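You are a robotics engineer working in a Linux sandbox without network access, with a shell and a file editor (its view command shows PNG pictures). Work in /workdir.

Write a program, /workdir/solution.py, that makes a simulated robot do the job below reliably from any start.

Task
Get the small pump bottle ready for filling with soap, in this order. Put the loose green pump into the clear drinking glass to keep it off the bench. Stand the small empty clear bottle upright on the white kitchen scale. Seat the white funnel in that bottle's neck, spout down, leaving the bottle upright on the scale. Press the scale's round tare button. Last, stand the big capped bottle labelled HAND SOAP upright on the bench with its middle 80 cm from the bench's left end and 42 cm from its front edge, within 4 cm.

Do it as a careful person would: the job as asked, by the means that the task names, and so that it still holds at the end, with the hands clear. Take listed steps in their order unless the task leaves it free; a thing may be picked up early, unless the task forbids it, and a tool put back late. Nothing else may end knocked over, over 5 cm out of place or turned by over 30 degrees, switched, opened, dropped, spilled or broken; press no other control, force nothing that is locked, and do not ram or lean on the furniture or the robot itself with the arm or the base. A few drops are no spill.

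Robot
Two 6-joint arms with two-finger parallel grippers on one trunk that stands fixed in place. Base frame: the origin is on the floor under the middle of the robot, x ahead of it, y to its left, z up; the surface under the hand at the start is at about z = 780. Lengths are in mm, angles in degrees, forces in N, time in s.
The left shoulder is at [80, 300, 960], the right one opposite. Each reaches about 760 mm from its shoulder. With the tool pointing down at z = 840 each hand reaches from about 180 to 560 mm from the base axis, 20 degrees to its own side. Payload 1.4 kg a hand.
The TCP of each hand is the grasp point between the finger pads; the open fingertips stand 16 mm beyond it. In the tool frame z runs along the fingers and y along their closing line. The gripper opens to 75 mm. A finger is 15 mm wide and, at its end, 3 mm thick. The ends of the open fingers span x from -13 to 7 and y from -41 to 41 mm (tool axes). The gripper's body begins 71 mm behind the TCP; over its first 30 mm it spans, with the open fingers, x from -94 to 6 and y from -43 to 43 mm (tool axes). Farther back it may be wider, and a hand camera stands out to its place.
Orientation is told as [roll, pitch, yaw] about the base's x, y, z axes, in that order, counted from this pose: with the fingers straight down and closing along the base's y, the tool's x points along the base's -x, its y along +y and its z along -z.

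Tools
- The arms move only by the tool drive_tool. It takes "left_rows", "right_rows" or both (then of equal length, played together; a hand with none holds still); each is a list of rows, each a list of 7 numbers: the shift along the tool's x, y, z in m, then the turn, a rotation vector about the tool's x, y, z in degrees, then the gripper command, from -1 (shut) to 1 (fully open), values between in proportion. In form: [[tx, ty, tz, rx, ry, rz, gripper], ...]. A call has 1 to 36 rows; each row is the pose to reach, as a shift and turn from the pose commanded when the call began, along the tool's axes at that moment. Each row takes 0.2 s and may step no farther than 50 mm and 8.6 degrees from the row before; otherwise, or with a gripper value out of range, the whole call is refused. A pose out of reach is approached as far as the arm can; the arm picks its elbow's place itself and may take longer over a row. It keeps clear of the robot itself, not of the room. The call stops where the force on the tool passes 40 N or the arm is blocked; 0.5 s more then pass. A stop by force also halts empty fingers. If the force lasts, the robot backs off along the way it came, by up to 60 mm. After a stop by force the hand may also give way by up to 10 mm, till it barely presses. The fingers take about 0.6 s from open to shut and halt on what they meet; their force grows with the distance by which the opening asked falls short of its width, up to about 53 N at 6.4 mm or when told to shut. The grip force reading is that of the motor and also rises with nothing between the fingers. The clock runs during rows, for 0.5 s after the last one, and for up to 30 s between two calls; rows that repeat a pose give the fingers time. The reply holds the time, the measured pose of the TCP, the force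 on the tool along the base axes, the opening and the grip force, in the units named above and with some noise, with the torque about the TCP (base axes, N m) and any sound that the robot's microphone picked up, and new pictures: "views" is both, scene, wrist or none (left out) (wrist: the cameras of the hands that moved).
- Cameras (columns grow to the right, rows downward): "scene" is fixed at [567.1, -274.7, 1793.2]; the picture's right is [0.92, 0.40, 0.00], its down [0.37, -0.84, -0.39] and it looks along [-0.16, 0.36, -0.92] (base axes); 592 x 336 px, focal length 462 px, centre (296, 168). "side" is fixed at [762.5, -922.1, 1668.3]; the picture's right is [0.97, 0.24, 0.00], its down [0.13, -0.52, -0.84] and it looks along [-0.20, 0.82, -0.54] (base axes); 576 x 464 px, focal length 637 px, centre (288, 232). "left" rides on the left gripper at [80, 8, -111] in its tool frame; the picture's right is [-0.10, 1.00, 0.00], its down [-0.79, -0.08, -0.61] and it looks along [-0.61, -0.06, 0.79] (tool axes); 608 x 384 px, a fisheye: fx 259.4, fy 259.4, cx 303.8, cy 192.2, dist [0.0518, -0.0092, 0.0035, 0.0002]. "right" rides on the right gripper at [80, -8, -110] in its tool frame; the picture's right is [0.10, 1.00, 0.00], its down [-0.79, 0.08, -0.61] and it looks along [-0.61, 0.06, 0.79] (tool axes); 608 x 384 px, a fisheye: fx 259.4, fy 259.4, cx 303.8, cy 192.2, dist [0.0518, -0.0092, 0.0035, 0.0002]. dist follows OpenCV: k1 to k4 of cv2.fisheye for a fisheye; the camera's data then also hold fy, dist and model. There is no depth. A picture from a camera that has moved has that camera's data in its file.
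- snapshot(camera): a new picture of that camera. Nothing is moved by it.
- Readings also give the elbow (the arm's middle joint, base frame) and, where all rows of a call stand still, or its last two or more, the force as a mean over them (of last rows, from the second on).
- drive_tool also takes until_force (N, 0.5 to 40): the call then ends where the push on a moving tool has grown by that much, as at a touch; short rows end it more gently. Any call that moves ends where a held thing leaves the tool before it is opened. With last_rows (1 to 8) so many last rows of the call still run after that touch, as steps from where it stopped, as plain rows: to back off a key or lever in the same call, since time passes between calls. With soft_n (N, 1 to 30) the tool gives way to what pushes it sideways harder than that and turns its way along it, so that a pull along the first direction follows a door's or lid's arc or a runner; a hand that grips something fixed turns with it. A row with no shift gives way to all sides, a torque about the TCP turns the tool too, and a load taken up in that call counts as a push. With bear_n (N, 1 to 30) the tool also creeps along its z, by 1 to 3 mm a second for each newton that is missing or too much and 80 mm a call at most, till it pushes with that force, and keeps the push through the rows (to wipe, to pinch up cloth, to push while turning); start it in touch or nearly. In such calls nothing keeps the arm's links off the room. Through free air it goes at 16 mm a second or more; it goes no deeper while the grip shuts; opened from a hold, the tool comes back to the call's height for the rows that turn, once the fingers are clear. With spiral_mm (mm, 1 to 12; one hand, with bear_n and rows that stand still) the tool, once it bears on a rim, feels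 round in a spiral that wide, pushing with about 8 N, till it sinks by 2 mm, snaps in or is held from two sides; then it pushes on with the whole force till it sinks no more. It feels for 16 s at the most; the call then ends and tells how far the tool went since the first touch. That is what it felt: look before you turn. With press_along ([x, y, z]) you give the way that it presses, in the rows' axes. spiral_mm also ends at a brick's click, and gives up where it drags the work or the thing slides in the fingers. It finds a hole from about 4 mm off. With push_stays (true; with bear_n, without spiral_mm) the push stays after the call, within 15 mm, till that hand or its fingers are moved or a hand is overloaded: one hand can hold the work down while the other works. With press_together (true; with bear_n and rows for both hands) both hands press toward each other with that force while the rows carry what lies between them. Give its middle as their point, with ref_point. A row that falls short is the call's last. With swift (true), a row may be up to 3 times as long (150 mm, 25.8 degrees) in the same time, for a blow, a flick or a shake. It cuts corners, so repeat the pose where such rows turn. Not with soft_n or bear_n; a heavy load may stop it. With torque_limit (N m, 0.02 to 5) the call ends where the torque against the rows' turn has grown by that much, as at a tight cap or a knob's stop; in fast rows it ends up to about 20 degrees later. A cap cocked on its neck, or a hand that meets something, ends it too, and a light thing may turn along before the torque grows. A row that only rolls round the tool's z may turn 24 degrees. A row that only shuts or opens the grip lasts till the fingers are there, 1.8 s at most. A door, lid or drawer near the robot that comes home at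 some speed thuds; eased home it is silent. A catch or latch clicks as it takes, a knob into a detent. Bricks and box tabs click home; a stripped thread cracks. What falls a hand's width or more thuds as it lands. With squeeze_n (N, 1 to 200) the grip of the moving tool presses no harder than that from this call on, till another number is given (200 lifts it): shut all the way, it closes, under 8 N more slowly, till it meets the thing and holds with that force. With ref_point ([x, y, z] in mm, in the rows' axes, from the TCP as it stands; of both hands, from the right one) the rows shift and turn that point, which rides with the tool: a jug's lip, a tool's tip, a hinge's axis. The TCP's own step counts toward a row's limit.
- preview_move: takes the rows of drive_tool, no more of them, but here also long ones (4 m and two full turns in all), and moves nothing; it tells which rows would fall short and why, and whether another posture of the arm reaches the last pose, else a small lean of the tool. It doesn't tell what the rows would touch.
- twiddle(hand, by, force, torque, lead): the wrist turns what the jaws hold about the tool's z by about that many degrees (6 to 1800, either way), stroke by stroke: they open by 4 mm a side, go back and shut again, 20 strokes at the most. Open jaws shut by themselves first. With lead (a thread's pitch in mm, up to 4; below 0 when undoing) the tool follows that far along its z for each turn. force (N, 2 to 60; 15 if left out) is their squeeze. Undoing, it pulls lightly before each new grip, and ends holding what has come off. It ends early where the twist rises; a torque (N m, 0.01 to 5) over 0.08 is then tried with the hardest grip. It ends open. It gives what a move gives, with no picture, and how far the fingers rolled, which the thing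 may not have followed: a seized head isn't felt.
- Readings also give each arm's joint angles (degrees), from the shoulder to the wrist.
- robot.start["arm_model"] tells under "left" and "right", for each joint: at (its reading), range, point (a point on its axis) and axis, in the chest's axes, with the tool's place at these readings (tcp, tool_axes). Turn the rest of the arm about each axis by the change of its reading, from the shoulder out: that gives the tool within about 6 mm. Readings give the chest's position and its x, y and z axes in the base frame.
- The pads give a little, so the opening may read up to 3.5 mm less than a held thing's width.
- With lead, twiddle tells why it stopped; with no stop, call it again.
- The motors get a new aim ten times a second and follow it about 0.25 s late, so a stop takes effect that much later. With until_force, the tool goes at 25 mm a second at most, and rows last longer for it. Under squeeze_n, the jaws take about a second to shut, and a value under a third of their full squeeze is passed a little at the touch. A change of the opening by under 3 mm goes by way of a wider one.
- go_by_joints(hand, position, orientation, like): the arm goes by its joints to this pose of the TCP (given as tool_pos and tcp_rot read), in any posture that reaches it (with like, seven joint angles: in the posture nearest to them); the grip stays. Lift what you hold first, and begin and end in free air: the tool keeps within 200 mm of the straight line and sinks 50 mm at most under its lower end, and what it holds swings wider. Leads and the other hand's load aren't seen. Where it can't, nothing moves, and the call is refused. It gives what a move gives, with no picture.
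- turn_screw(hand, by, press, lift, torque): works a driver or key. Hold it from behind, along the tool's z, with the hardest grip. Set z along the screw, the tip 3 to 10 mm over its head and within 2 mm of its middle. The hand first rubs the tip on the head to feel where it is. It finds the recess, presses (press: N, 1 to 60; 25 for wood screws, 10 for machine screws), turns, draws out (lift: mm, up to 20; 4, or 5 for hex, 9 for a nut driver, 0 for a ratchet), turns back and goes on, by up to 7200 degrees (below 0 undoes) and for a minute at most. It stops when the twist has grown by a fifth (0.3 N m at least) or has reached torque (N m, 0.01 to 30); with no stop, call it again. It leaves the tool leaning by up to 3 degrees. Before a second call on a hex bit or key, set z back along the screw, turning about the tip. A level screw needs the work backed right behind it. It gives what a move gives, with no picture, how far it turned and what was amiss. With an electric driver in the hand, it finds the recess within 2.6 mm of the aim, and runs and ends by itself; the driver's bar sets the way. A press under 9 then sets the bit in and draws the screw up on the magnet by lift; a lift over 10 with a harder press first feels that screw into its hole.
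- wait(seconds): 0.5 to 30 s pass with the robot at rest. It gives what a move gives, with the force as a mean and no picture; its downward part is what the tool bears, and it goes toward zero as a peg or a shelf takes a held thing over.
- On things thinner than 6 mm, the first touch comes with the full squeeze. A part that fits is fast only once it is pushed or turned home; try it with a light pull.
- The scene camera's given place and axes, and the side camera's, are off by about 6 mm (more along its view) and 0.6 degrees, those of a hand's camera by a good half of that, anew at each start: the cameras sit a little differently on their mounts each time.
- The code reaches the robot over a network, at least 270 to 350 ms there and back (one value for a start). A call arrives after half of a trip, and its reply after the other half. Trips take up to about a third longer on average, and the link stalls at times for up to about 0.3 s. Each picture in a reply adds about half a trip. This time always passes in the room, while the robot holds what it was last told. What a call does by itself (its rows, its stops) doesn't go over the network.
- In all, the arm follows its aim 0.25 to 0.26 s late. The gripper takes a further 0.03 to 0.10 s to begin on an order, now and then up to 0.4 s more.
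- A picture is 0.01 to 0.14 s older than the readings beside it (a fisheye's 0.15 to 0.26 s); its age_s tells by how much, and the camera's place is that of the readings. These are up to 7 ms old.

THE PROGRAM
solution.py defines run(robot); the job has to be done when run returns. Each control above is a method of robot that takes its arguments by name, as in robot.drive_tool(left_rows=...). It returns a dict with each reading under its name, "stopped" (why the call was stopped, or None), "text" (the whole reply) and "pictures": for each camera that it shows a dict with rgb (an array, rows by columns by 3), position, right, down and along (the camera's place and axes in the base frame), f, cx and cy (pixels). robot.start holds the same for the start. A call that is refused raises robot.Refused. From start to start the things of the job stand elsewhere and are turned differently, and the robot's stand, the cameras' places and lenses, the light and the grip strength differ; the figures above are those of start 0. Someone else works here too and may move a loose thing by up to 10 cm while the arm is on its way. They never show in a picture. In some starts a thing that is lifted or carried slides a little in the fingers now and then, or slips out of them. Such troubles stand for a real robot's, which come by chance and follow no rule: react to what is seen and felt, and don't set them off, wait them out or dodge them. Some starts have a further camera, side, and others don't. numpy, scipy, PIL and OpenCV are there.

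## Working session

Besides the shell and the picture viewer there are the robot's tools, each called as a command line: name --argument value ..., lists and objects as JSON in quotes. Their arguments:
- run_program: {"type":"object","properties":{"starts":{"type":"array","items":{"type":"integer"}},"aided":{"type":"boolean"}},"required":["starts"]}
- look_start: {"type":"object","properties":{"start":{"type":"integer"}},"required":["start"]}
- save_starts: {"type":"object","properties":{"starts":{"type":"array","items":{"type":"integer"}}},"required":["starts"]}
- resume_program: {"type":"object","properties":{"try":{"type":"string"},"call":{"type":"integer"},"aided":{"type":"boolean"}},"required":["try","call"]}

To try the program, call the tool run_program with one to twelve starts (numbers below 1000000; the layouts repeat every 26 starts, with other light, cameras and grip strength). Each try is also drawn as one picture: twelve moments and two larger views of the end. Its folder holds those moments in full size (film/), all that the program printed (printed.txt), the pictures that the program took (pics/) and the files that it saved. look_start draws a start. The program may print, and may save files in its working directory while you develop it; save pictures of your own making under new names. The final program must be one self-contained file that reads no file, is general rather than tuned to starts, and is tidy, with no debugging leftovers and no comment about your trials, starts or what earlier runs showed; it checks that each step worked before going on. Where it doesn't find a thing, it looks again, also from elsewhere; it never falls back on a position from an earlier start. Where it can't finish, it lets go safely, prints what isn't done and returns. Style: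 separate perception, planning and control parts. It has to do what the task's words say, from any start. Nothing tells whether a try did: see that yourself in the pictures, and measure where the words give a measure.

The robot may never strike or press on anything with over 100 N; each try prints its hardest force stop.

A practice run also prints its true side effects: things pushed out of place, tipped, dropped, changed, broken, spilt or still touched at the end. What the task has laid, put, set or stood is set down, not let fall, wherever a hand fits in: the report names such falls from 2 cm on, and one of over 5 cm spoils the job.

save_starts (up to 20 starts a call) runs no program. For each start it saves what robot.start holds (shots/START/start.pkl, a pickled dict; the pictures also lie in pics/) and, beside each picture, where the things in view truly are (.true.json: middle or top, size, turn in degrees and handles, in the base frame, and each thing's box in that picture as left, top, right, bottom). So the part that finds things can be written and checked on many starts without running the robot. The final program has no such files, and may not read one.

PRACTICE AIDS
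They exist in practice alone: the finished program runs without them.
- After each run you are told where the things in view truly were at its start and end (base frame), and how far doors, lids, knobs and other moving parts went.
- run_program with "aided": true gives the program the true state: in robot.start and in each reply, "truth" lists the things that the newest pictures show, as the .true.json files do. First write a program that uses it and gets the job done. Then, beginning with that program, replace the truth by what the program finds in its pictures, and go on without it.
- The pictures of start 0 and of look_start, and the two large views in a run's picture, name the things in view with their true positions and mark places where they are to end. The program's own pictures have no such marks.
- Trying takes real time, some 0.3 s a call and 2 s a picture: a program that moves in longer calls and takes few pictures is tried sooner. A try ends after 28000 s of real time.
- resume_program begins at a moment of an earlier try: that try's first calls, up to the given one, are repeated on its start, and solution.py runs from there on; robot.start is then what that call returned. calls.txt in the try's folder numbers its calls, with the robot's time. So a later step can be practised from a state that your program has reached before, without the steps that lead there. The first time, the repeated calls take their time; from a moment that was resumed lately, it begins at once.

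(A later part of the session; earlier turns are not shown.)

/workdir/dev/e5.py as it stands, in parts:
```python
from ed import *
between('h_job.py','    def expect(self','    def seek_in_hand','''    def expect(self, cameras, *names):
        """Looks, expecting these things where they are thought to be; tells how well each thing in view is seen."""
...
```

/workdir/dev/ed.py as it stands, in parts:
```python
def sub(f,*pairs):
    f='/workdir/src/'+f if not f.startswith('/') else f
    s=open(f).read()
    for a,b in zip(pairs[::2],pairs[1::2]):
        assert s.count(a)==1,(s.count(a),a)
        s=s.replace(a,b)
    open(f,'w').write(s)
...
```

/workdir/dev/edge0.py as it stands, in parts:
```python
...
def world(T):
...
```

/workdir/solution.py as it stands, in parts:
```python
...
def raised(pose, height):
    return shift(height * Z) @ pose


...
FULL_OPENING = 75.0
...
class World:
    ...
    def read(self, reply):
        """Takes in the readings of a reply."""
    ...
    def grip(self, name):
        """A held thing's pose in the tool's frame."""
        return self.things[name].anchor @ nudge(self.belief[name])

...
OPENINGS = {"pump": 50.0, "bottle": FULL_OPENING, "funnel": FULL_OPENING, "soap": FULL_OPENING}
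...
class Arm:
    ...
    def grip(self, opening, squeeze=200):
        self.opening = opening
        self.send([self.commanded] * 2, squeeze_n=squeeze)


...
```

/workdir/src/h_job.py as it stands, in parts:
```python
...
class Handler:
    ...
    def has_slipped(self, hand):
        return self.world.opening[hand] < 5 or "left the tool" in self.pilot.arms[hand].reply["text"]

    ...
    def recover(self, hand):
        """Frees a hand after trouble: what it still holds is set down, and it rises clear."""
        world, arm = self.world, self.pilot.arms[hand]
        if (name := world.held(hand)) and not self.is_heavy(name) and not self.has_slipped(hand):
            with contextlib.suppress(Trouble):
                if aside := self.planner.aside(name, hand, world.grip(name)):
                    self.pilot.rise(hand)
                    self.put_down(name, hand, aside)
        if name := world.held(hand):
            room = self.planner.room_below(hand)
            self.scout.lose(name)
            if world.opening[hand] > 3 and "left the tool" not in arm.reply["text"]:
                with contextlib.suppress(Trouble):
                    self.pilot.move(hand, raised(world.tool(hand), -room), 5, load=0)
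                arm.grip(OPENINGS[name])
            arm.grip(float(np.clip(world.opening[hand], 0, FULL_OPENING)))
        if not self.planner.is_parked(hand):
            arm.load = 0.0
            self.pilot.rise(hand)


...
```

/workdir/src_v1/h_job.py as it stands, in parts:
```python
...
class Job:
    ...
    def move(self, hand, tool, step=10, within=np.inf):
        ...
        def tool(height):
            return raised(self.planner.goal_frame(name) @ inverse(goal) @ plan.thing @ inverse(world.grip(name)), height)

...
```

```bash
cd /workdir; sed -n 330,600p src/d_perception.py; cat src/e_finder.py
```

```text
        return place(inverse(self.pose("front")), points)[..., 0]

    @contextlib.contextmanager
    def trial(self):
        """Takes back, afterwards, all that was learnt within."""
        saved = copy.deepcopy(self.belief), dict(self.things)
        try:
            yield
        finally:
            self.belief, self.things = saved

    @staticmethod
    def arm_groups(hand):
        return [(hand, part) for part in ("base", "zero", "flex", "play", "tool")] if hand in HANDS else []

    def pieces(self, hand, angles=None, opening=None):
        """The convex pieces of an arm with its hand and camera, as point sets in the world."""
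        links = self.links(hand, angles)
        fingers = hand_pieces(hand, self.opening[hand] if opening is None else opening)
        return [place(links[link], points)
                for link, points in CAMERA_PIECES + LINK_PIECES + [(TOOL_LINK, piece) for piece in fingers]]

    def mask_robot(self, picture):
        back = inverse(self.camera(picture))
        for hand in HANDS:
            own = hand == picture.camera
            for piece in self.pieces(hand)[len(CAMERA_PIECES) if own else 0:]:
                picture.cover(place(back, piece), 3)


class Sighting:
    """One thing's outline as it should show in a picture, and the edges found across it.

    The gains tell by how many pixels each point moves outward with each number of a state.
    """

    STEP = 0.5

    def __init__(self, pixels, normals, cues, gains, noise, picture, now):
        self.pixels, self.normals, self.gains, self.noise, self.now = pixels, normals, gains, noise, now.copy()
        self.reach = float(np.clip(np.ceil(3.5 * length(gains).max()), 6, 50))
        self.offsets = np.arange(-self.reach, self.reach + 0.1, self.STEP)
        across = pixels[:, None] + normals[:, None] * self.offsets[:, None]
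        self.profiles = picture.responses(cues, across, normals[:, None]) * picture.shows(across)
        self.rows = np.arange(len(pixels))
        self.share = min(1.0, 16 / len(pixels))
        self.match(now)

    def columns(self, offsets):
        return np.clip(np.rint((offsets + self.reach) / self.STEP).astype(int), 1, len(self.offsets) - 2)

    def expected(self, state):
        return self.gains @ (state - self.now)

    def match(self, state):
        """Finds, for each point, the edge next to where the state puts it."""
        near = np.exp(-(self.offsets - self.expected(state)[:, None]) ** 2 / 8)
        column = self.columns(self.offsets[np.argmax(soft(self.profiles, 0.1) * near, axis=1)])
        for _ in range(3):
            before, peak, after = (self.profiles[self.rows, column + step] for step in (-1, 0, 1))
            top = np.clip((after - before) / np.maximum(4 * peak - 2 * before - 2 * after, 1e-6), -1, 1)
            self.found = self.offsets[column] + self.STEP * top
            column = self.columns(self.found)
        self.strength = soft(np.maximum(peak, 0) ** 2, 0.03**2)

    def agreement(self, state):
        """For each point, from 0 to 1, how well a clear edge lies where the state puts it."""
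        return self.strength / (1 + ((self.found - self.expected(state)) / (2.5 * self.noise)) ** 2) ** 2

    def merit(self, blur):
        """The profiles' worth for a search that is still that many pixels coarse."""
        wide = ndimage.maximum_filter1d(soft(self.profiles, 0.06), 2 * int(blur / self.STEP / 2) + 1, axis=1)
        return ndimage.gaussian_filter1d(wide, blur / self.STEP / 2, axis=1)


class Tracker:
    """Corrects the world so that the things' outlines fall on the edges in a picture.

    A state is a correction of the belief, in units of the belief's own doubt.
    """

    SEEN = 0.4

    def __init__(self, world):
        self.world = world
        self.random = np.random.default_rng(0)
        self.mounted, self.shown, self.poll = set(), {}, None

    def prepare(self, camera, data):
        """A picture with the robot masked; a hand's camera is first aligned on its own fingers."""
        world, picture = self.world, Picture(camera, data)
        if camera in HANDS and camera not in self.mounted and world.opening[camera] > FULL_OPENING - 0.5:
            world.put("fingers", world.tool(camera), [0.2] * 6, camera, gripper_shape(camera))
            if self.observe(picture, ["fingers"]).get("fingers", 0) > 0.7:
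                self.mounted.add(camera)
            del world.things["fingers"]
        world.mask_robot(picture)
        return picture

    def observe(self, picture, names=None, near=False):
        """Takes a picture in; tells, from 0 to 1, how well each thing in view was seen."""
        belief = self.world.belief
        mean, root = belief.mean.copy(), belief.root()
        state, spread = np.zeros(len(mean)), np.eye(len(mean))
        support = {}
        for stage in ("fine", "fine") if near else ("all", "all", "each", "fine"):
            belief.mean = mean + root @ state
            sightings = self.sightings(picture, names or list(self.world.things), root, state)
            if not sightings:
                belief.mean = mean
                return {}
            if stage == "all":
                state = self.search(list(sightings.values()), state, spread)
                spread = 0.3 * spread
                continue
            if stage == "each":
                support = self.search_each(sightings, state)
            seen = [sighting for name, sighting in sightings.items() if near or support.get(name, 0) > self.SEEN]
            state, spread = self.fit(seen, state)
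        belief.mean, belief.covariance = mean + root @ state, root @ spread @ root.T
        if {"bottle", "scale"} <= set(sightings):
            self.poll_bottle(picture)
        return {name: float(sighting.agreement(state).mean()) for name, sighting in sightings.items()}

    def poll_bottle(self, picture):
        """Collects the views of the bottle for as long as it stands at one place on the scale."""
        bottle, foot = self.world.things["bottle"], self.world.position("bottle")
        if bottle.hand or lean(bottle.anchor) > 20 or foot[2] < BENCH_HEIGHT + SCALE_TOP / 2:
            self.poll = None
            return
        if not self.poll or length(foot - self.poll.centre) > Poll.REACH - 2:
            self.poll = Poll(bottle.shape, foot)
        self.poll.vote(picture, self.world.camera(picture))

    def reconsider_bottle(self):
        """Moves the bottle on the scale to where all views of it together put it, if that differs."""
        if self.poll:
            winner = self.poll.winner()
            change = inverse(self.world.pose("bottle")) @ winner
            if length(change[:2, 3]) > 2 or abs(wrapped(bearing(change[:3, 0]), 180)) > 20:
                self.world.put("bottle", winner, [1.5, 1.5, 0.3, 0.1, 0.1, 7])

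    def distrust_bottle(self):
        """Allows for the bottle having been nudged."""
        self.world.doubt("bottle", [2, 2, 0, 0, 0, 8])
        self.poll = None

    def on_edges(self, pictures, name):
        """The share, and the number, of the points of a thing's outline that lie on edges in the pictures."""
        root = 0 * self.world.belief.covariance
        state = np.zeros(len(root))
        agreements = [sighting.agreement(state) for picture in pictures
                      for sighting in self.sightings(picture, [name], root, state).values()]
        return sum(map(np.mean, agreements)) / len(pictures), sum(map(np.sum, agreements))

    def unexplained(self, picture, name):
        """A copy of a picture without the edges that belong to known things other than this one."""
        picture = copy.copy(picture)
        back, edges = inverse(self.world.camera(picture)), np.zeros_like(picture.open)
        for other, thing in self.world.things.items():
            if other != name:
                pose = back @ self.world.pose(other)
                outline = thing.shape.outline(inverse(pose)[:3, 3])
                half = outline.along * (3 if thing.shape.solids else 8)
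                strokes = np.stack([outline.points - half, outline.points + half], axis=1)
                cv2.polylines(edges, picture.project(place(pose, strokes)).round().astype(np.int32), False, 1, 5)
        picture.open = picture.open * (1 - edges)
        return picture

    def try_out(self, picture, name, pose, spread):
        """How well a picture bears out that a thing rests near a pose, and the pose that fits best."""
        with self.world.trial():
            self.world.rest(name, pose, spread)
            support = self.observe(picture, [name]).get(name, 0)
            return support * min(1, self.shown[name] / 0.4), self.world.pose(name)

    def sightings(self, picture, names, root, state):
        """The sightings of those of the things that are in view; also notes how much of each one shows."""
        world = self.world
        camera = world.camera(picture)
        back, eye = inverse(camera), camera[:3, 3]
        camera_motion = world.belief.sensitivity(lambda: world.camera(picture),
                                                 [picture.camera] + world.arm_groups(picture.camera))
        poses = {name: world.pose(name) for name in world.things}
        result = {}
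        for name in names:
            thing, pose = world.things[name], poses[name]
            outline = thing.shape.outline(place(inverse(pose), eye))
            pixels, normals = picture.trace(outline, back @ pose)
            keep = np.unique(np.c_[pixels // 3, outline.cues], axis=0, return_index=True)[1]
            whole, keep = len(keep), keep[picture.shows(pixels[keep])]
            for other, other_pose in poses.items():
                into = inverse(other_pose)
                hidden = world.things[other].shape.hides(place(into @ pose, outline.points[keep]), place(into, eye))
                keep = keep[~hidden]
            self.shown[name] = len(keep) / max(whole, 1)
            if len(keep) < 10:
                continue
            points, pixels, normals = place(pose, outline.points[keep]), pixels[keep], normals[keep]
            slopes = np.stack([((picture.project(place(back, points + 0.1 * axis)) - pixels) * normals).sum(axis=1) * 10
                               for axis in (X, Y, Z)], axis=1)
            motion = world.belief.sensitivity(lambda: world.pose(name), [name] + world.arm_groups(thing.hand))
            levers = slopes[:, :, None] * np.c_[points, np.ones(len(points))][:, None]
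            gains = levers.reshape(-1, 12) @ (motion - camera_motion).reshape(-1, 12).T @ root
            noise = np.hypot(0.45, 0.45 * length(slopes))
            result[name] = Sighting(pixels, normals, outline.cues[keep], gains, noise, picture, state)
        return result

    def search(self, sightings, centre, spread):
        """The state near centre that lays most of the outlines on edges, by narrowing random trials."""
        root = np.linalg.cholesky(spread + 1e-9 * np.eye(len(spread)))
        gains = np.vstack([sighting.gains for sighting in sightings]) @ root
        _, sizes, ways = np.linalg.svd(gains, full_matrices=False)
        ways = ways[:8] @ root.T
        extent = length(sizes) / np.sqrt(len(gains))
        middle, scatter = np.zeros(len(ways)), 2 * np.eye(len(ways))
        for blur in np.geomspace(np.clip(extent, 1.5, 12), 1.2, 8 if extent > 3 else 3):
            trials = self.random.multivariate_normal(middle, scatter, 1500 if extent > 3 else 300)
            scores = -0.3 * (trials**2).sum(axis=1)
            for sighting in sightings:
                offsets = sighting.expected(centre) + trials @ (sighting.gains @ ways.T).T
                scores += sighting.merit(blur)[sighting.rows, sighting.columns(offsets)].sum(axis=1)
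            best = trials[np.argsort(-scores)[:len(trials) // 15]]
            middle, scatter = best.mean(axis=0), 1.4 * np.cov(best.T)
        return centre + middle @ ways

    def search_each(self, sightings, state):
        """Seeks each thing within the doubt that the others leave; tells how well it is seen."""
        support = {name: sighting.agreement(state).mean() for name, sighting in sightings.items()}
        for name in sorted(sightings, key=support.get, reverse=True):
            sighting = sightings[name]
            others = [sightings[other] for other in sightings if other != name and support[other] > self.SEEN]
            fits = []
            for guess in (state, self.search([sighting], *self.fit(others, state))):
                sighting.match(guess)
                fitted = self.fit(others + [sighting], guess)[0]
                sighting.match(fitted)
                fits.append((sighting.agreement(fitted).mean(), fitted))
            support[name], fitted = max(fits, key=lambda fit: fit[0])
            sighting.match(fitted)
            if support[name] > self.SEEN:
                state[:] = fitted
        return support

    @staticmethod
    def fit(sightings, state):
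        """The robust least-squares state for the matched edges, and its covariance."""
        for _ in range(6):
            normal, pull = np.eye(len(state)), np.zeros(len(state))
            for sighting in sightings:
                weighted = sighting.gains.T * (sighting.share * sighting.agreement(state) / sighting.noise**2)
                normal += weighted @ sighting.gains
                pull += weighted @ (sighting.found + sighting.gains @ sighting.now)
            state = np.linalg.solve(normal, pull)
        return state, np.linalg.inv(normal)
def ramp(values, low, high):
    """Rises evenly from 0 at low to 1 at high."""
    return np.clip((values - low) / (high - low), 0, 1).astype(np.float32)


class Finder:
    """Searches one picture for things whose place is not known."""

    FARTHEST = 950.0

    def __init__(self, world, picture, earlier=None):
        self.world, self.picture = world, copy.copy(picture)
        self.picture.open = picture.open.copy()
        camera = world.camera(picture)
        self.eye, self.back = camera[:3, 3], inverse(camera)
        self.tints = self.tint_maps() | {"changed": self.change_map(earlier)}
        self.tints |= {"not " + name: 1 - tint for name, tint in self.tints.items()}

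    def tint_maps(self):
        """How much each pixel shows each tint, judged against the bench ahead; the scale passes for wood."""
        picture = self.picture
        images = [cv2.GaussianBlur(image, (0, 0), blur) for image, blur in (
            (np.log(picture.grey + 12), 1), (picture.warmth, 1), (picture.greenness, 1),
            (length(picture.grey_curve), 1.2))]
        bench = self.pixels(lattice(spaced(350, 750, 12), spaced(-350, 350, 12), [BENCH_HEIGHT]))
        bench = bench[picture.shows(bench)]
        light, warmth, green, busy = (image - np.median(picture.sample(image, bench) if len(bench) > 50 else image)
                                      for image in images)
        lit = ramp(light, -1.3, -0.9)
        grey = lit * ramp(-warmth, 0.01, 0.045) * ramp(-green, -0.15, -0.1)
        wood = lit * ramp(warmth, -0.075, -0.04) * ramp(-warmth, -0.3, -0.2)
        if "scale" in self.world.things:
            corners = self.pixels(self.world.position("scale", SHAPES["scale"].surface()))
            cv2.fillConvexPoly(wood, cv2.convexHull(corners.round().astype(np.int32)), 0.8)
        return {"grey": grey, "white": grey * ramp(light, -0.1, 0.3), "wood": wood, "busy": ramp(busy, 0.004, 0.03),
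                "greenish": ramp(green, 0.08, 0.18), "green": ramp(green, 0.25, 0.55)}

    def change_map(self, earlier):
        """How much each pixel differs from an earlier picture; without one, all count as changed."""
        if not earlier:
            return np.ones_like(self.picture.grey)
        ratio = cv2.GaussianBlur(np.log((self.picture.rgb + 12) / (earlier.rgb + 12)), (0, 0), 0.8)
        change = cv2.GaussianBlur(length(ratio - np.median(ratio, axis=(0, 1))), (0, 0), 1.5)
        return ramp(change - 1.5 * np.median(change), 0.01, 0.07)

    def pixels(self, points):
        return self.picture.project(place(self.back, points))

    def rate(self, name, look, rest, spots):
        """How much the picture looks like the thing resting so at each of the spots."""
        picture, scores = self.picture, np.ones(len(spots))
        for patch in look.patches:
            alive = scores > 0
            pixels = self.pixels(spots[alive, None] + place(rest, patch.points))
            values = picture.sample(self.tints[patch.tint], pixels, cv2.INTER_LINEAR)
            scores[alive] *= 1 - patch.weight * (1 - np.where(picture.shows(pixels), values, 0.4).mean(axis=1))
            scores[scores < 0.14] = 0
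        alive = np.flatnonzero(scores)
        tiles = (spots[alive] // (0.15 * (self.eye[2] - BENCH_HEIGHT))) @ (1000, 1, 0)
        for tile in np.unique(tiles):
            group = alive[tiles == tile]
            scores[group] = np.sqrt(scores[group]) * picture.fits(SHAPES[name], self.back, rest, spots[group])
        return scores

    def spots(self, look, near, within):
        """A grid over the bench around a place, as far as the look's first tint shows close by."""
        steps = spaced(-1.5 * within, 1.5 * within, look.grid)
        spots = self.world.grounded(near + lattice(steps, steps, [0]))
        spots = spots[(self.world.depth(spots) > 20) & (length(spots[:, :2]) < self.FARTHEST)]
        patch, shown = look.patches[0], np.zeros(len(spots), bool)
        for angle in look.turns[::1 + len(look.turns) * len(patch.points) // 100]:
            pixels = self.pixels(spots[:, None] + place(turn(angle * Z) @ look.rest, patch.points))
            values = self.picture.sample(self.tints[patch.tint], pixels, cv2.INTER_LINEAR)
            shown |= (values * self.picture.shows(pixels)).mean(axis=1) > 0.25
        return spots[shown]

    def find(self, name, looks, near, within):
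        """The likeliest poses of a thing with their scores, best first; a score halves at that distance."""
        found = [(score / (1 + (length(pose[:2, 3] - near[:2]) / within) ** 2), pose)
                 for look in looks for score, pose in self.best(name, look, self.spots(look, near, within), look.turns)]
        return sorted(found, key=lambda result: -result[0])

    def find_front(self):
        """Where the bench begins, straight ahead of the robot."""
        return self.best("front", FRONT_LOOK, spaced(0, 450, 4)[:, None] * X + BENCH_HEIGHT * Z, FRONT_LOOK.turns)

    def find_end(self):
        """Where the front edge meets the bench's left end."""
        front = self.world.pose("front")
        return self.best("end", END_LOOK, place(front, spaced(200, 1400, 2)[:, None] * Y), [bearing(front[:3, 0])])

    def best(self, name, look, spots, turns):
        """The few best poses, well apart, among the spots and turns, with their scores."""
        scores = np.array([self.rate(name, look, turn(angle * Z) @ look.rest, spots) for angle in turns])
        found = []
        while len(found) < 6 and scores.any():
            which, spot = np.unravel_index(scores.argmax(), scores.shape)
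            found.append(self.refine(name, look, turns[which], spots[spot]))
            scores[:, length(spots - spots[spot]) < 25] = 0
        return sorted(found, key=lambda result: -result[0])

    def refine(self, name, look, angle, spot):
        """The best score and pose on a finer grid around a spot and a turn."""
        steps = np.linspace(-look.grid, look.grid, 7)
        spots = spot + lattice(steps, steps, [0])
        results = []
        for extra in np.linspace(-0.5, 0.5, 5) * (look.turns[1] - look.turns[0]) if len(look.turns) > 1 else [0]:
            rest = turn((angle + extra) * Z) @ look.rest
            scores = self.rate(name, look, rest, spots)
            results.append((scores.max(), shift(spots[scores.argmax()]) @ rest))
        return max(results, key=lambda result: result[0])

    def map_clutter(self):
        """Marks the columns on the bench that show no wood from their foot up, and nothing ruled out."""
        clutter = self.world.clutter
        spots, heights = clutter.spots(), np.arange(0, 200, 20)
        pixels = self.pixels(spots[:, None] + heights[:, None] * Z)
        filled = self.picture.shows(pixels) & (self.picture.sample(self.tints["wood"], pixels, cv2.INTER_LINEAR) < 0.5)
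        filled[self.world.depth(spots) < 20] = False
        tops = ndimage.grey_opening(20.0 * filled.cumprod(axis=1).sum(axis=1).reshape(clutter.CELLS), 3)
        clutter.heights = ndimage.grey_dilation(np.where(tops > 0, BENCH_HEIGHT + tops, 0), 5)

    def rule_out(self, names):
        """Keeps known things from being taken for others."""
        for name in names:
            for solid in SHAPES[name].solids:
                self.picture.cover(place(self.back @ self.world.pose(name), solid.surface), 1)
```

```bash
cd /workdir/dev; cat build.py ed.py hook.py inject.py rp.py; cat tr trs; ls
```

```text
import glob,sys
def source(extra=()):
    return '\n\n'.join(open(f).read() for f in sorted(glob.glob('/workdir/src/*.py'))+list(extra))
if __name__=='__main__':
    open('/workdir/dev/sol.py','w').write(source())
    if len(sys.argv)>1:
        open('/workdir/solution.py','w').write(source([] if sys.argv[1]=='final' else ['/workdir/dev/'+f for f in sys.argv[1:]]))
def sub(f,*pairs):
    f='/workdir/src/'+f if not f.startswith('/') else f
    s=open(f).read()
    for a,b in zip(pairs[::2],pairs[1::2]):
        assert s.count(a)==1,(s.count(a),a)
        s=s.replace(a,b)
    open(f,'w').write(s)
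def between(f,a,b,new):
    f='/workdir/src/'+f if not f.startswith('/') else f
    s=open(f).read();assert s.count(a)==1,(s.count(a),a);i=s.index(a);j=s.index(b,i+1) if b else len(s)
    open(f,'w').write(s[:i]+new+s[j:])
# ---- dev hook
import pickle as _pk, traceback as _tb, time as _time, zlib as _z
_RESUME=("027_start55",112)
class _Rec:
    def __init__(s,robot):
        s.old=_pk.load(open('/workdir/runs/%s/log.pkl'%_RESUME[0],'rb'))[0][:_RESUME[1]+1] if robot.start['time_s']>1 else [('start',{},robot.start)]
        s.r=robot;s.Refused=robot.Refused;s.start=s.old[0][2];s.log=s.old[:1];s.out=[];s.truth={};s.looks=[];s.moves=[];s.take(robot.start)
    def take(s,r):
        for t in r.get('truth') or []:
            o=s.truth.get(t['name']);s.truth[t['name']]=t
            if o and t['name'] in ('kitchen scale','tumbler','clear bottle','small funnel','soap refill bottle','green pump') and length(np.subtract(t['centre'],o['centre']))>2.5: s.say('      true',t['name'],o['centre'],'->',t['centre'])
    def say(s,*a): s.out.append('%3d '%(len(s.log)-1)+' '.join(str(x) for x in a))
    def __getattr__(s,n):
        def f(**k):
            assert len(s.log)>=len(s.old) or s.old[len(s.log)][0]==n
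            r=getattr(s.r,n)(**k) if len(s.log)>=len(s.old) else s.old[len(s.log)][2];s.log.append((n,k,r));s.take(r)
            extra=[l for l in r['text'].split('\n') if not l.startswith(('left_','right_','chest','time_s','truth')) and 'joints allow' not in l and 'stop' not in l[:5] and n!='snapshot']
            if extra or r['stopped']: s.say('TEXT',r['stopped'],extra)
            return r
        return f
def _trace(rec):
    np.set_printoptions(suppress=True,precision=1,linewidth=220)
    def wrap(cls,name,before=None,after=None):
        if not hasattr(cls,name): return
        old=getattr(cls,name);old=getattr(old,'old',old)
        def new(self,*a,**k):
            b=before(self,*a,**k) if before else None
            r=old(self,*a,**k)
            if after: after(self,b,r,*a,**k)
            return r
        new.old=old;setattr(cls,name,new)
    rec.depth=0
    def tb(self,*a): rec.depth+=1
    def ta(self,b,r,pic,name,*a):
        rec.depth-=1
        if r[0]>.25: rec.say('    try',name,'%.2f'%r[0],place(r[1],SHAPES[name].middle()).round(),round(lean(r[1])),round(bearing(r[1][:3,2])))
    wrap(Tracker,'try_out',tb,ta)
    def ob(self,pic,*a,**k): return self.world.tool(pic.camera)[:3,3] if pic.camera in HANDS else 0
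    def oa(self,b,r,pic,*a,**k):
        if rec.depth: return
        w=self.world;h=w.held(pic.camera) if pic.camera in HANDS else None
        rec.say('  look',pic.camera,ob(self,pic)-b,' '.join(f'{n[:3]}{v:.2f}' for n,v in r.items()),*(('grip',as_six(w.grip(h))) if h else ()))
        rec.looks.append((len(rec.log)-1,pic.camera,w.camera(pic),{n:w.pose(n) for n in w.things},r,np.packbits(pic.open),{h:w.tool(h) for h in HANDS}))
    wrap(Tracker,'observe',ob,oa)
    def fa(self,b,r,*legs):
        path=legs[-1].path
        w=self.world;h=self.hand;t=w.tool(h)
        rec.say('  move',h,'t',self.reply['time_s'],t[:3,3],'err',t[:3,3]-w.tool(h,path[-1])[:3,3],'F',np.array(self.reply[h+'_wrist_force']),'w',w.opening[h])
        rec.moves.append((h,b,path[-1],self.chain.solve(self.commanded),w.angles[h],self.load,w.held(h)))
    wrap(Arm,'follow',lambda self,*a,**k:self.world.angles[self.hand],fa)
    wrap(Arm,'grip',None,lambda self,b,r,*a,**k:rec.say('  grip',a,'w',self.world.opening[self.hand],self.reply[self.hand+'_grasp_force']))
    wrap(Finder,'best',None,lambda self,b,r,name,*a:rec.say('  find',name,self.picture.camera,*[f'{s:.2f}{p[:2,3].round()}' for s,p in r[:4]]))
    for n in ('grasp','press'): wrap(Planner,n,None,lambda self,b,r,*a,n=n,**k:rec.say('plan',n,*a[:1],r and (r.hand,float(round(r.cost,1)),'tilt',round(180-lean(r.tool)))))
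    for C in (Scout,Handler):
      for n,f in list(vars(C).items()):
        if callable(f) and n not in('picture','expect','__init__','convincing','has_slipped','check_hold','guesses','take_overview','sources','watch','is_heavy'):
            wrap(C,n,lambda self,*a,n=n,**k:rec.say(n.upper(),*[x for x in a if isinstance(x,str)]))
    wrap(Tracker,'reconsider_bottle',lambda self:self.world.pose('bottle'),lambda self,b,r:rec.say('POLL',self.poll and len(self.poll.votes),self.poll and as_six(inverse(b)@self.poll.winner())[[0,1,5]],'changed',not np.allclose(b,self.world.pose('bottle'))))
    wrap(Trouble,'__init__',lambda self,*a:rec.say('TROUBLE',*a))
_run=run
def run(robot):
    rec=_Rec(robot);_trace(rec);t=_time.process_time()
    try: _run(rec)
    except Exception: rec.say(_tb.format_exc());print(_tb.format_exc()[-400:])
    finally:
        open('trace.txt','w').write('\n'.join(rec.out)+'\n')
        open('log.pkl','wb').write(_pk.dumps((rec.log,rec.looks,rec.moves)))
        print(len(rec.log),'calls; cpu %.0f;'%(_time.process_time()-t),[l.split()[0] for l in rec.out if 'TROUBLE' in l][:9])
# ---- dev: drops a thing in mid carry
import os as _os
_KINDS=[('pump',.3),('funnel',.25),('bottle',.3),('funnel',.6),('pump',.75),('funnel',.93),('bottle',.75),('pump',.95),('funnel',.8),('bottle',.95),('funnel',.45),('soap',.5)]
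_run2=run
def run(robot):
    n=0
    while True:
        try: _os.close(_os.open('/workdir/dev/inj/%d'%n,_os.O_CREAT|_os.O_EXCL));break
        except FileExistsError: n+=1
        except OSError: n=int(robot.start['pictures']['scene']['rgb'].sum());break
    kind,share=_KINDS[n%len(_KINDS)];print('inject',kind,share);state={'on':True}
    old=getattr(Arm.send,'old',Arm.send)
    def send(self,poses,**k):
        if state['on'] and self.world.held(self.hand)==kind and len(poses)>11:
            state['on']=False;i=int(len(poses)*share)
            old(self,poses[:i],**k);self.opening=min(75,self.world.opening[self.hand]+14);old(self,[self.commanded]*2);self.opening=0;old(self,[self.commanded]*2)
            self.reply=dict(self.reply,text='left the tool');self.load=0.0
            raise Trouble('the held thing left the tool')
        return old(self,poses,**k)
    send.old=old;Arm.send=send
    _run2(robot)
from show import *
np.set_printoptions(suppress=True,precision=1,linewidth=200)
class Stop(BaseException): pass
class Fake:
    class Refused(Exception): pass
    def __init__(s,log,last): s.log=log;s.i=0;s.last=last;s.start=log[0][2]
    def __getattr__(s,n):
        if n.startswith('__'): raise AttributeError(n)
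        def f(**k):
            s.i+=1
            if s.i>s.last: raise Stop()
            assert s.log[s.i][0]==n,(s.i,n,s.log[s.i][0])
            return s.log[s.i][2]
        return f
def replay(run,last):
    log,_,_=loadrun(run);job=Job(Fake(log,last))
    try: job.run()
    except Stop: pass
    return job
#!/bin/bash
# tr run first last
awk -v a=$2 -v b=$3 '$1>=a && $1<=b' /workdir/runs/*$1/trace.txt | sed -e 's/  */ /g' -e 's/\.0\([],]\)/\1/g' -e 's/np.float64//' | cut -c1-${4:-170}
#!/bin/bash
./tr $1 $2 $3 ${4:-160} | awk '/SEEK_IN_HAND/{s=1;next} s&&/ look /{next} {s=0} !/ try |REACH|LOWER|VIEW|RECOVER/'
build.py
cam0.py
common.py
dbg.py
e.py
e1.py
e2.py
e3.py
e4.py
e5.py
ed.py
edge0.py
err.pkl
exp1.py
exp2.py
exp3.py
first.pkl
first2.pkl
hook.py
inj
inject.py
lib0.py
posed.pkl
pumps.pkl
rp.py
show.py
sol.py
stub.py
t1.py
t10.py
t11.py
t12.py
t13.py
t14.py
t15.py
t16.py
t17.py
t18.py
t19.py
t2.py
t20.py
t21.py
t22.py
t23.py
t24.py
t25.py
t26.py
t27.py
t28.py
t29.py
t3.py
t30.py
t31.py
t32.py
t33.py
t34.py
t35.py
t36.py
t37.py
t38.py
t39.py
t4.py
t40.py
t41.py
t42.py
t43.py
t44.py
t45.py
t46.py
t47.py
t48.py
t49.py
t5.py
t50.py
t51.py
t52.py
t53.py
t54.py
t55.py
t56.py
t57.py
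t58.py
t59.py
t6.py
t60.py
t61.py
t62.py
t63.py
t64.py
t65.py
t66.py
t67.py
t68.py
t69.py
t7.py
t70.py
t71.py
t8.py
t9.py
tr
trs
tt.py
v1.py
v2.py
w23.pkl
w41.pkl
x1.py
x2.py
x3.py
x4.py
```

```bash
cd /workdir/dev; cp -r ../src ../src_v8; export OMP_NUM_THREADS=1; python - <<'E'
from ed import *
sub('h_job.py','''            if world.opening[hand] > 3 and "left the tool" not in arm.reply["text"]:
                with contextlib.suppress(Trouble):
                    self.pilot.move(hand, raised(world.tool(hand), -room), 5, load=0)
                arm.grip(OPENINGS[name])
            arm.grip(float(np.clip(world.opening[hand], 0, FULL_OPENING)))
''','''            if not self.has_slipped(hand):
                with contextlib.suppress(Trouble):
                    self.pilot.move(hand, raised(world.tool(hand), -room), 5, load=0)
            arm.grip(OPENINGS[name] if world.opening[hand] > 3 else 0)
''')
E
python build.py hook.py; python -c "import ast;ast.parse(open('/workdir/solution.py').read())"; grep -c inject /workdir/solution.py; grep -l "left the tool" ../runs/0[23]*/trace.txt | grep -v 032_ | while read f; do echo $f; grep -A3 -m1 "left the tool" $f | cut -c1-200; done | head -60
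```

```text
0
../runs/021_start35/trace.txt
113 TEXT stopped in row 12 (right hand): the held thing left the tool; the commanded pose is now the measured one []
113 TROUBLE stopped in row 12 (right hand): the held thing left the tool; the commanded pose is now the measured one
113 RECOVER left
113 RECOVER right
../runs/027_start52/trace.txt
170 TEXT stopped in row 10 (left hand): the held thing left the tool; the commanded pose is now the measured one []
170 TROUBLE stopped in row 10 (left hand): the held thing left the tool; the commanded pose is now the measured one
170 RECOVER left
170 LOSE soap
```

```bash
cd /workdir/dev; ./tr 027_start52 167 174 200; ./tr 021_start35 111 116 200; grep -h "TROUBLE" ../runs/0{27,29,30,31}_*/trace.txt | sed 's/^ *[0-9]* //; s/row [0-9]*/row N/' | sort | uniq -c | sort -rn | cut -c1-170
```

```text
167 move left t 347.0 [686.7 152.8 945.6] err [-0.3 0.1 -4.4] F [ 4.9 -1.8 -1.2] w 74.9
168 grip (0, 200) w 31.6 52.3
169 look left [ 0.1 0. -0. ] soa0.60 grip [ 138.1 1.5 97.7 -13.3 -123. 7.7]
169 SEEK_IN_HAND soap
169 look left [ 0. -0. -0.] soa0.62 grip [ 138.9 1.4 96.5 -13.7 -122. 8. ]
169 look left [ 0. -0. -0.] soa0.61 grip [ 139.4 1.4 95.8 -14.5 -121.3 8.5]
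169 PUT_DOWN soap left
169 HEAVE left
170 true soap refill bottle [702, 139, 868] -> [689, 142, 868]
170 TEXT stopped in row 10 (left hand): the held thing left the tool; the commanded pose is now the measured one []
170 TROUBLE stopped in row 10 (left hand): the held thing left the tool; the commanded pose is now the measured one
170 RECOVER left
170 LOSE soap
171 grip (0,) w 0.0 40.7
172 move left t 355.6 [ 703.1 148.8 1026.6] err [ 0.7 -0. 0.2] F [-5.5 1. -1.1] w 0.0
172 RECOVER right
172 REVIEW
173 move left t 361.9 [ 60.7 525.1 1049.8] err [-3.3 -1.3 0.3] F [1.6 0.9 1.3] w 0.0
174 look scene 0 fro0.80 sca0.81 pum0.74 fun0.76 gla0.95 bot0.51
174 look scene 0 fro0.80 sca0.81 pum0.69 fun0.76 gla0.95 bot0.51
174 LOCATE soap
174 find soap scene 0.55[680. 151.] 0.16[684. 133.] 0.12[818. 478.] 0.11[833. 453.]
174 find soap scene 0.21[599. 89.] 0.17[732. 170.] 0.15[762. 54.] 0.14[684. 39.]
174 VIEW
111 grip (0, 200) w 31.4 50.4
112 look right [-0.1 -0.1 -0. ] soa0.75 grip [ 151.3 -1. 74.5 22.2 -113.4 -14.4]
112 SEEK_IN_HAND soap
112 look right [-0. -0. -0.] soa0.77 grip [ 150.5 -0.7 76.6 22.8 -114.8 -14.1]
112 look right [-0. -0. -0.] soa0.76 grip [ 143.7 2.4 87. 22.5 -119.7 -11.1]
112 PUT_DOWN soap right
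112 HEAVE right
113 true soap refill bottle [697, -61, 868] -> [688, -65, 868]
113 TEXT stopped in row 12 (right hand): the held thing left the tool; the commanded pose is now the measured one []
113 TROUBLE stopped in row 12 (right hand): the held thing left the tool; the commanded pose is now the measured one
113 RECOVER left
113 RECOVER right
113 LOSE soap
114 grip (0,) w 0.0 36.1
115 move right t 256.3 [ 699.8 -58.8 1053.9] err [ 0.8 0.3 -1.4] F [-9.5 -3.5 -2.5] w 0.0
115 REVIEW
116 move right t 263.0 [ 76.3 -525.3 1054.8] err [1.1 1.6 1.4] F [ 1.4 -1.9 2. ] w 0.0
      9 TROUBLE no hand can take the bottle where it is
      8 TROUBLE the funnel is not where it was
      5 TROUBLE the funnel could not be brought to its place
      1 TROUBLE the bottle may have moved
      1 TROUBLE the bottle is not where it was
      1 TROUBLE stopped in row N (left hand): the held thing left the tool; the commanded pose is now the measured one
      1 TROUBLE no hand can take the funnel where it is
```

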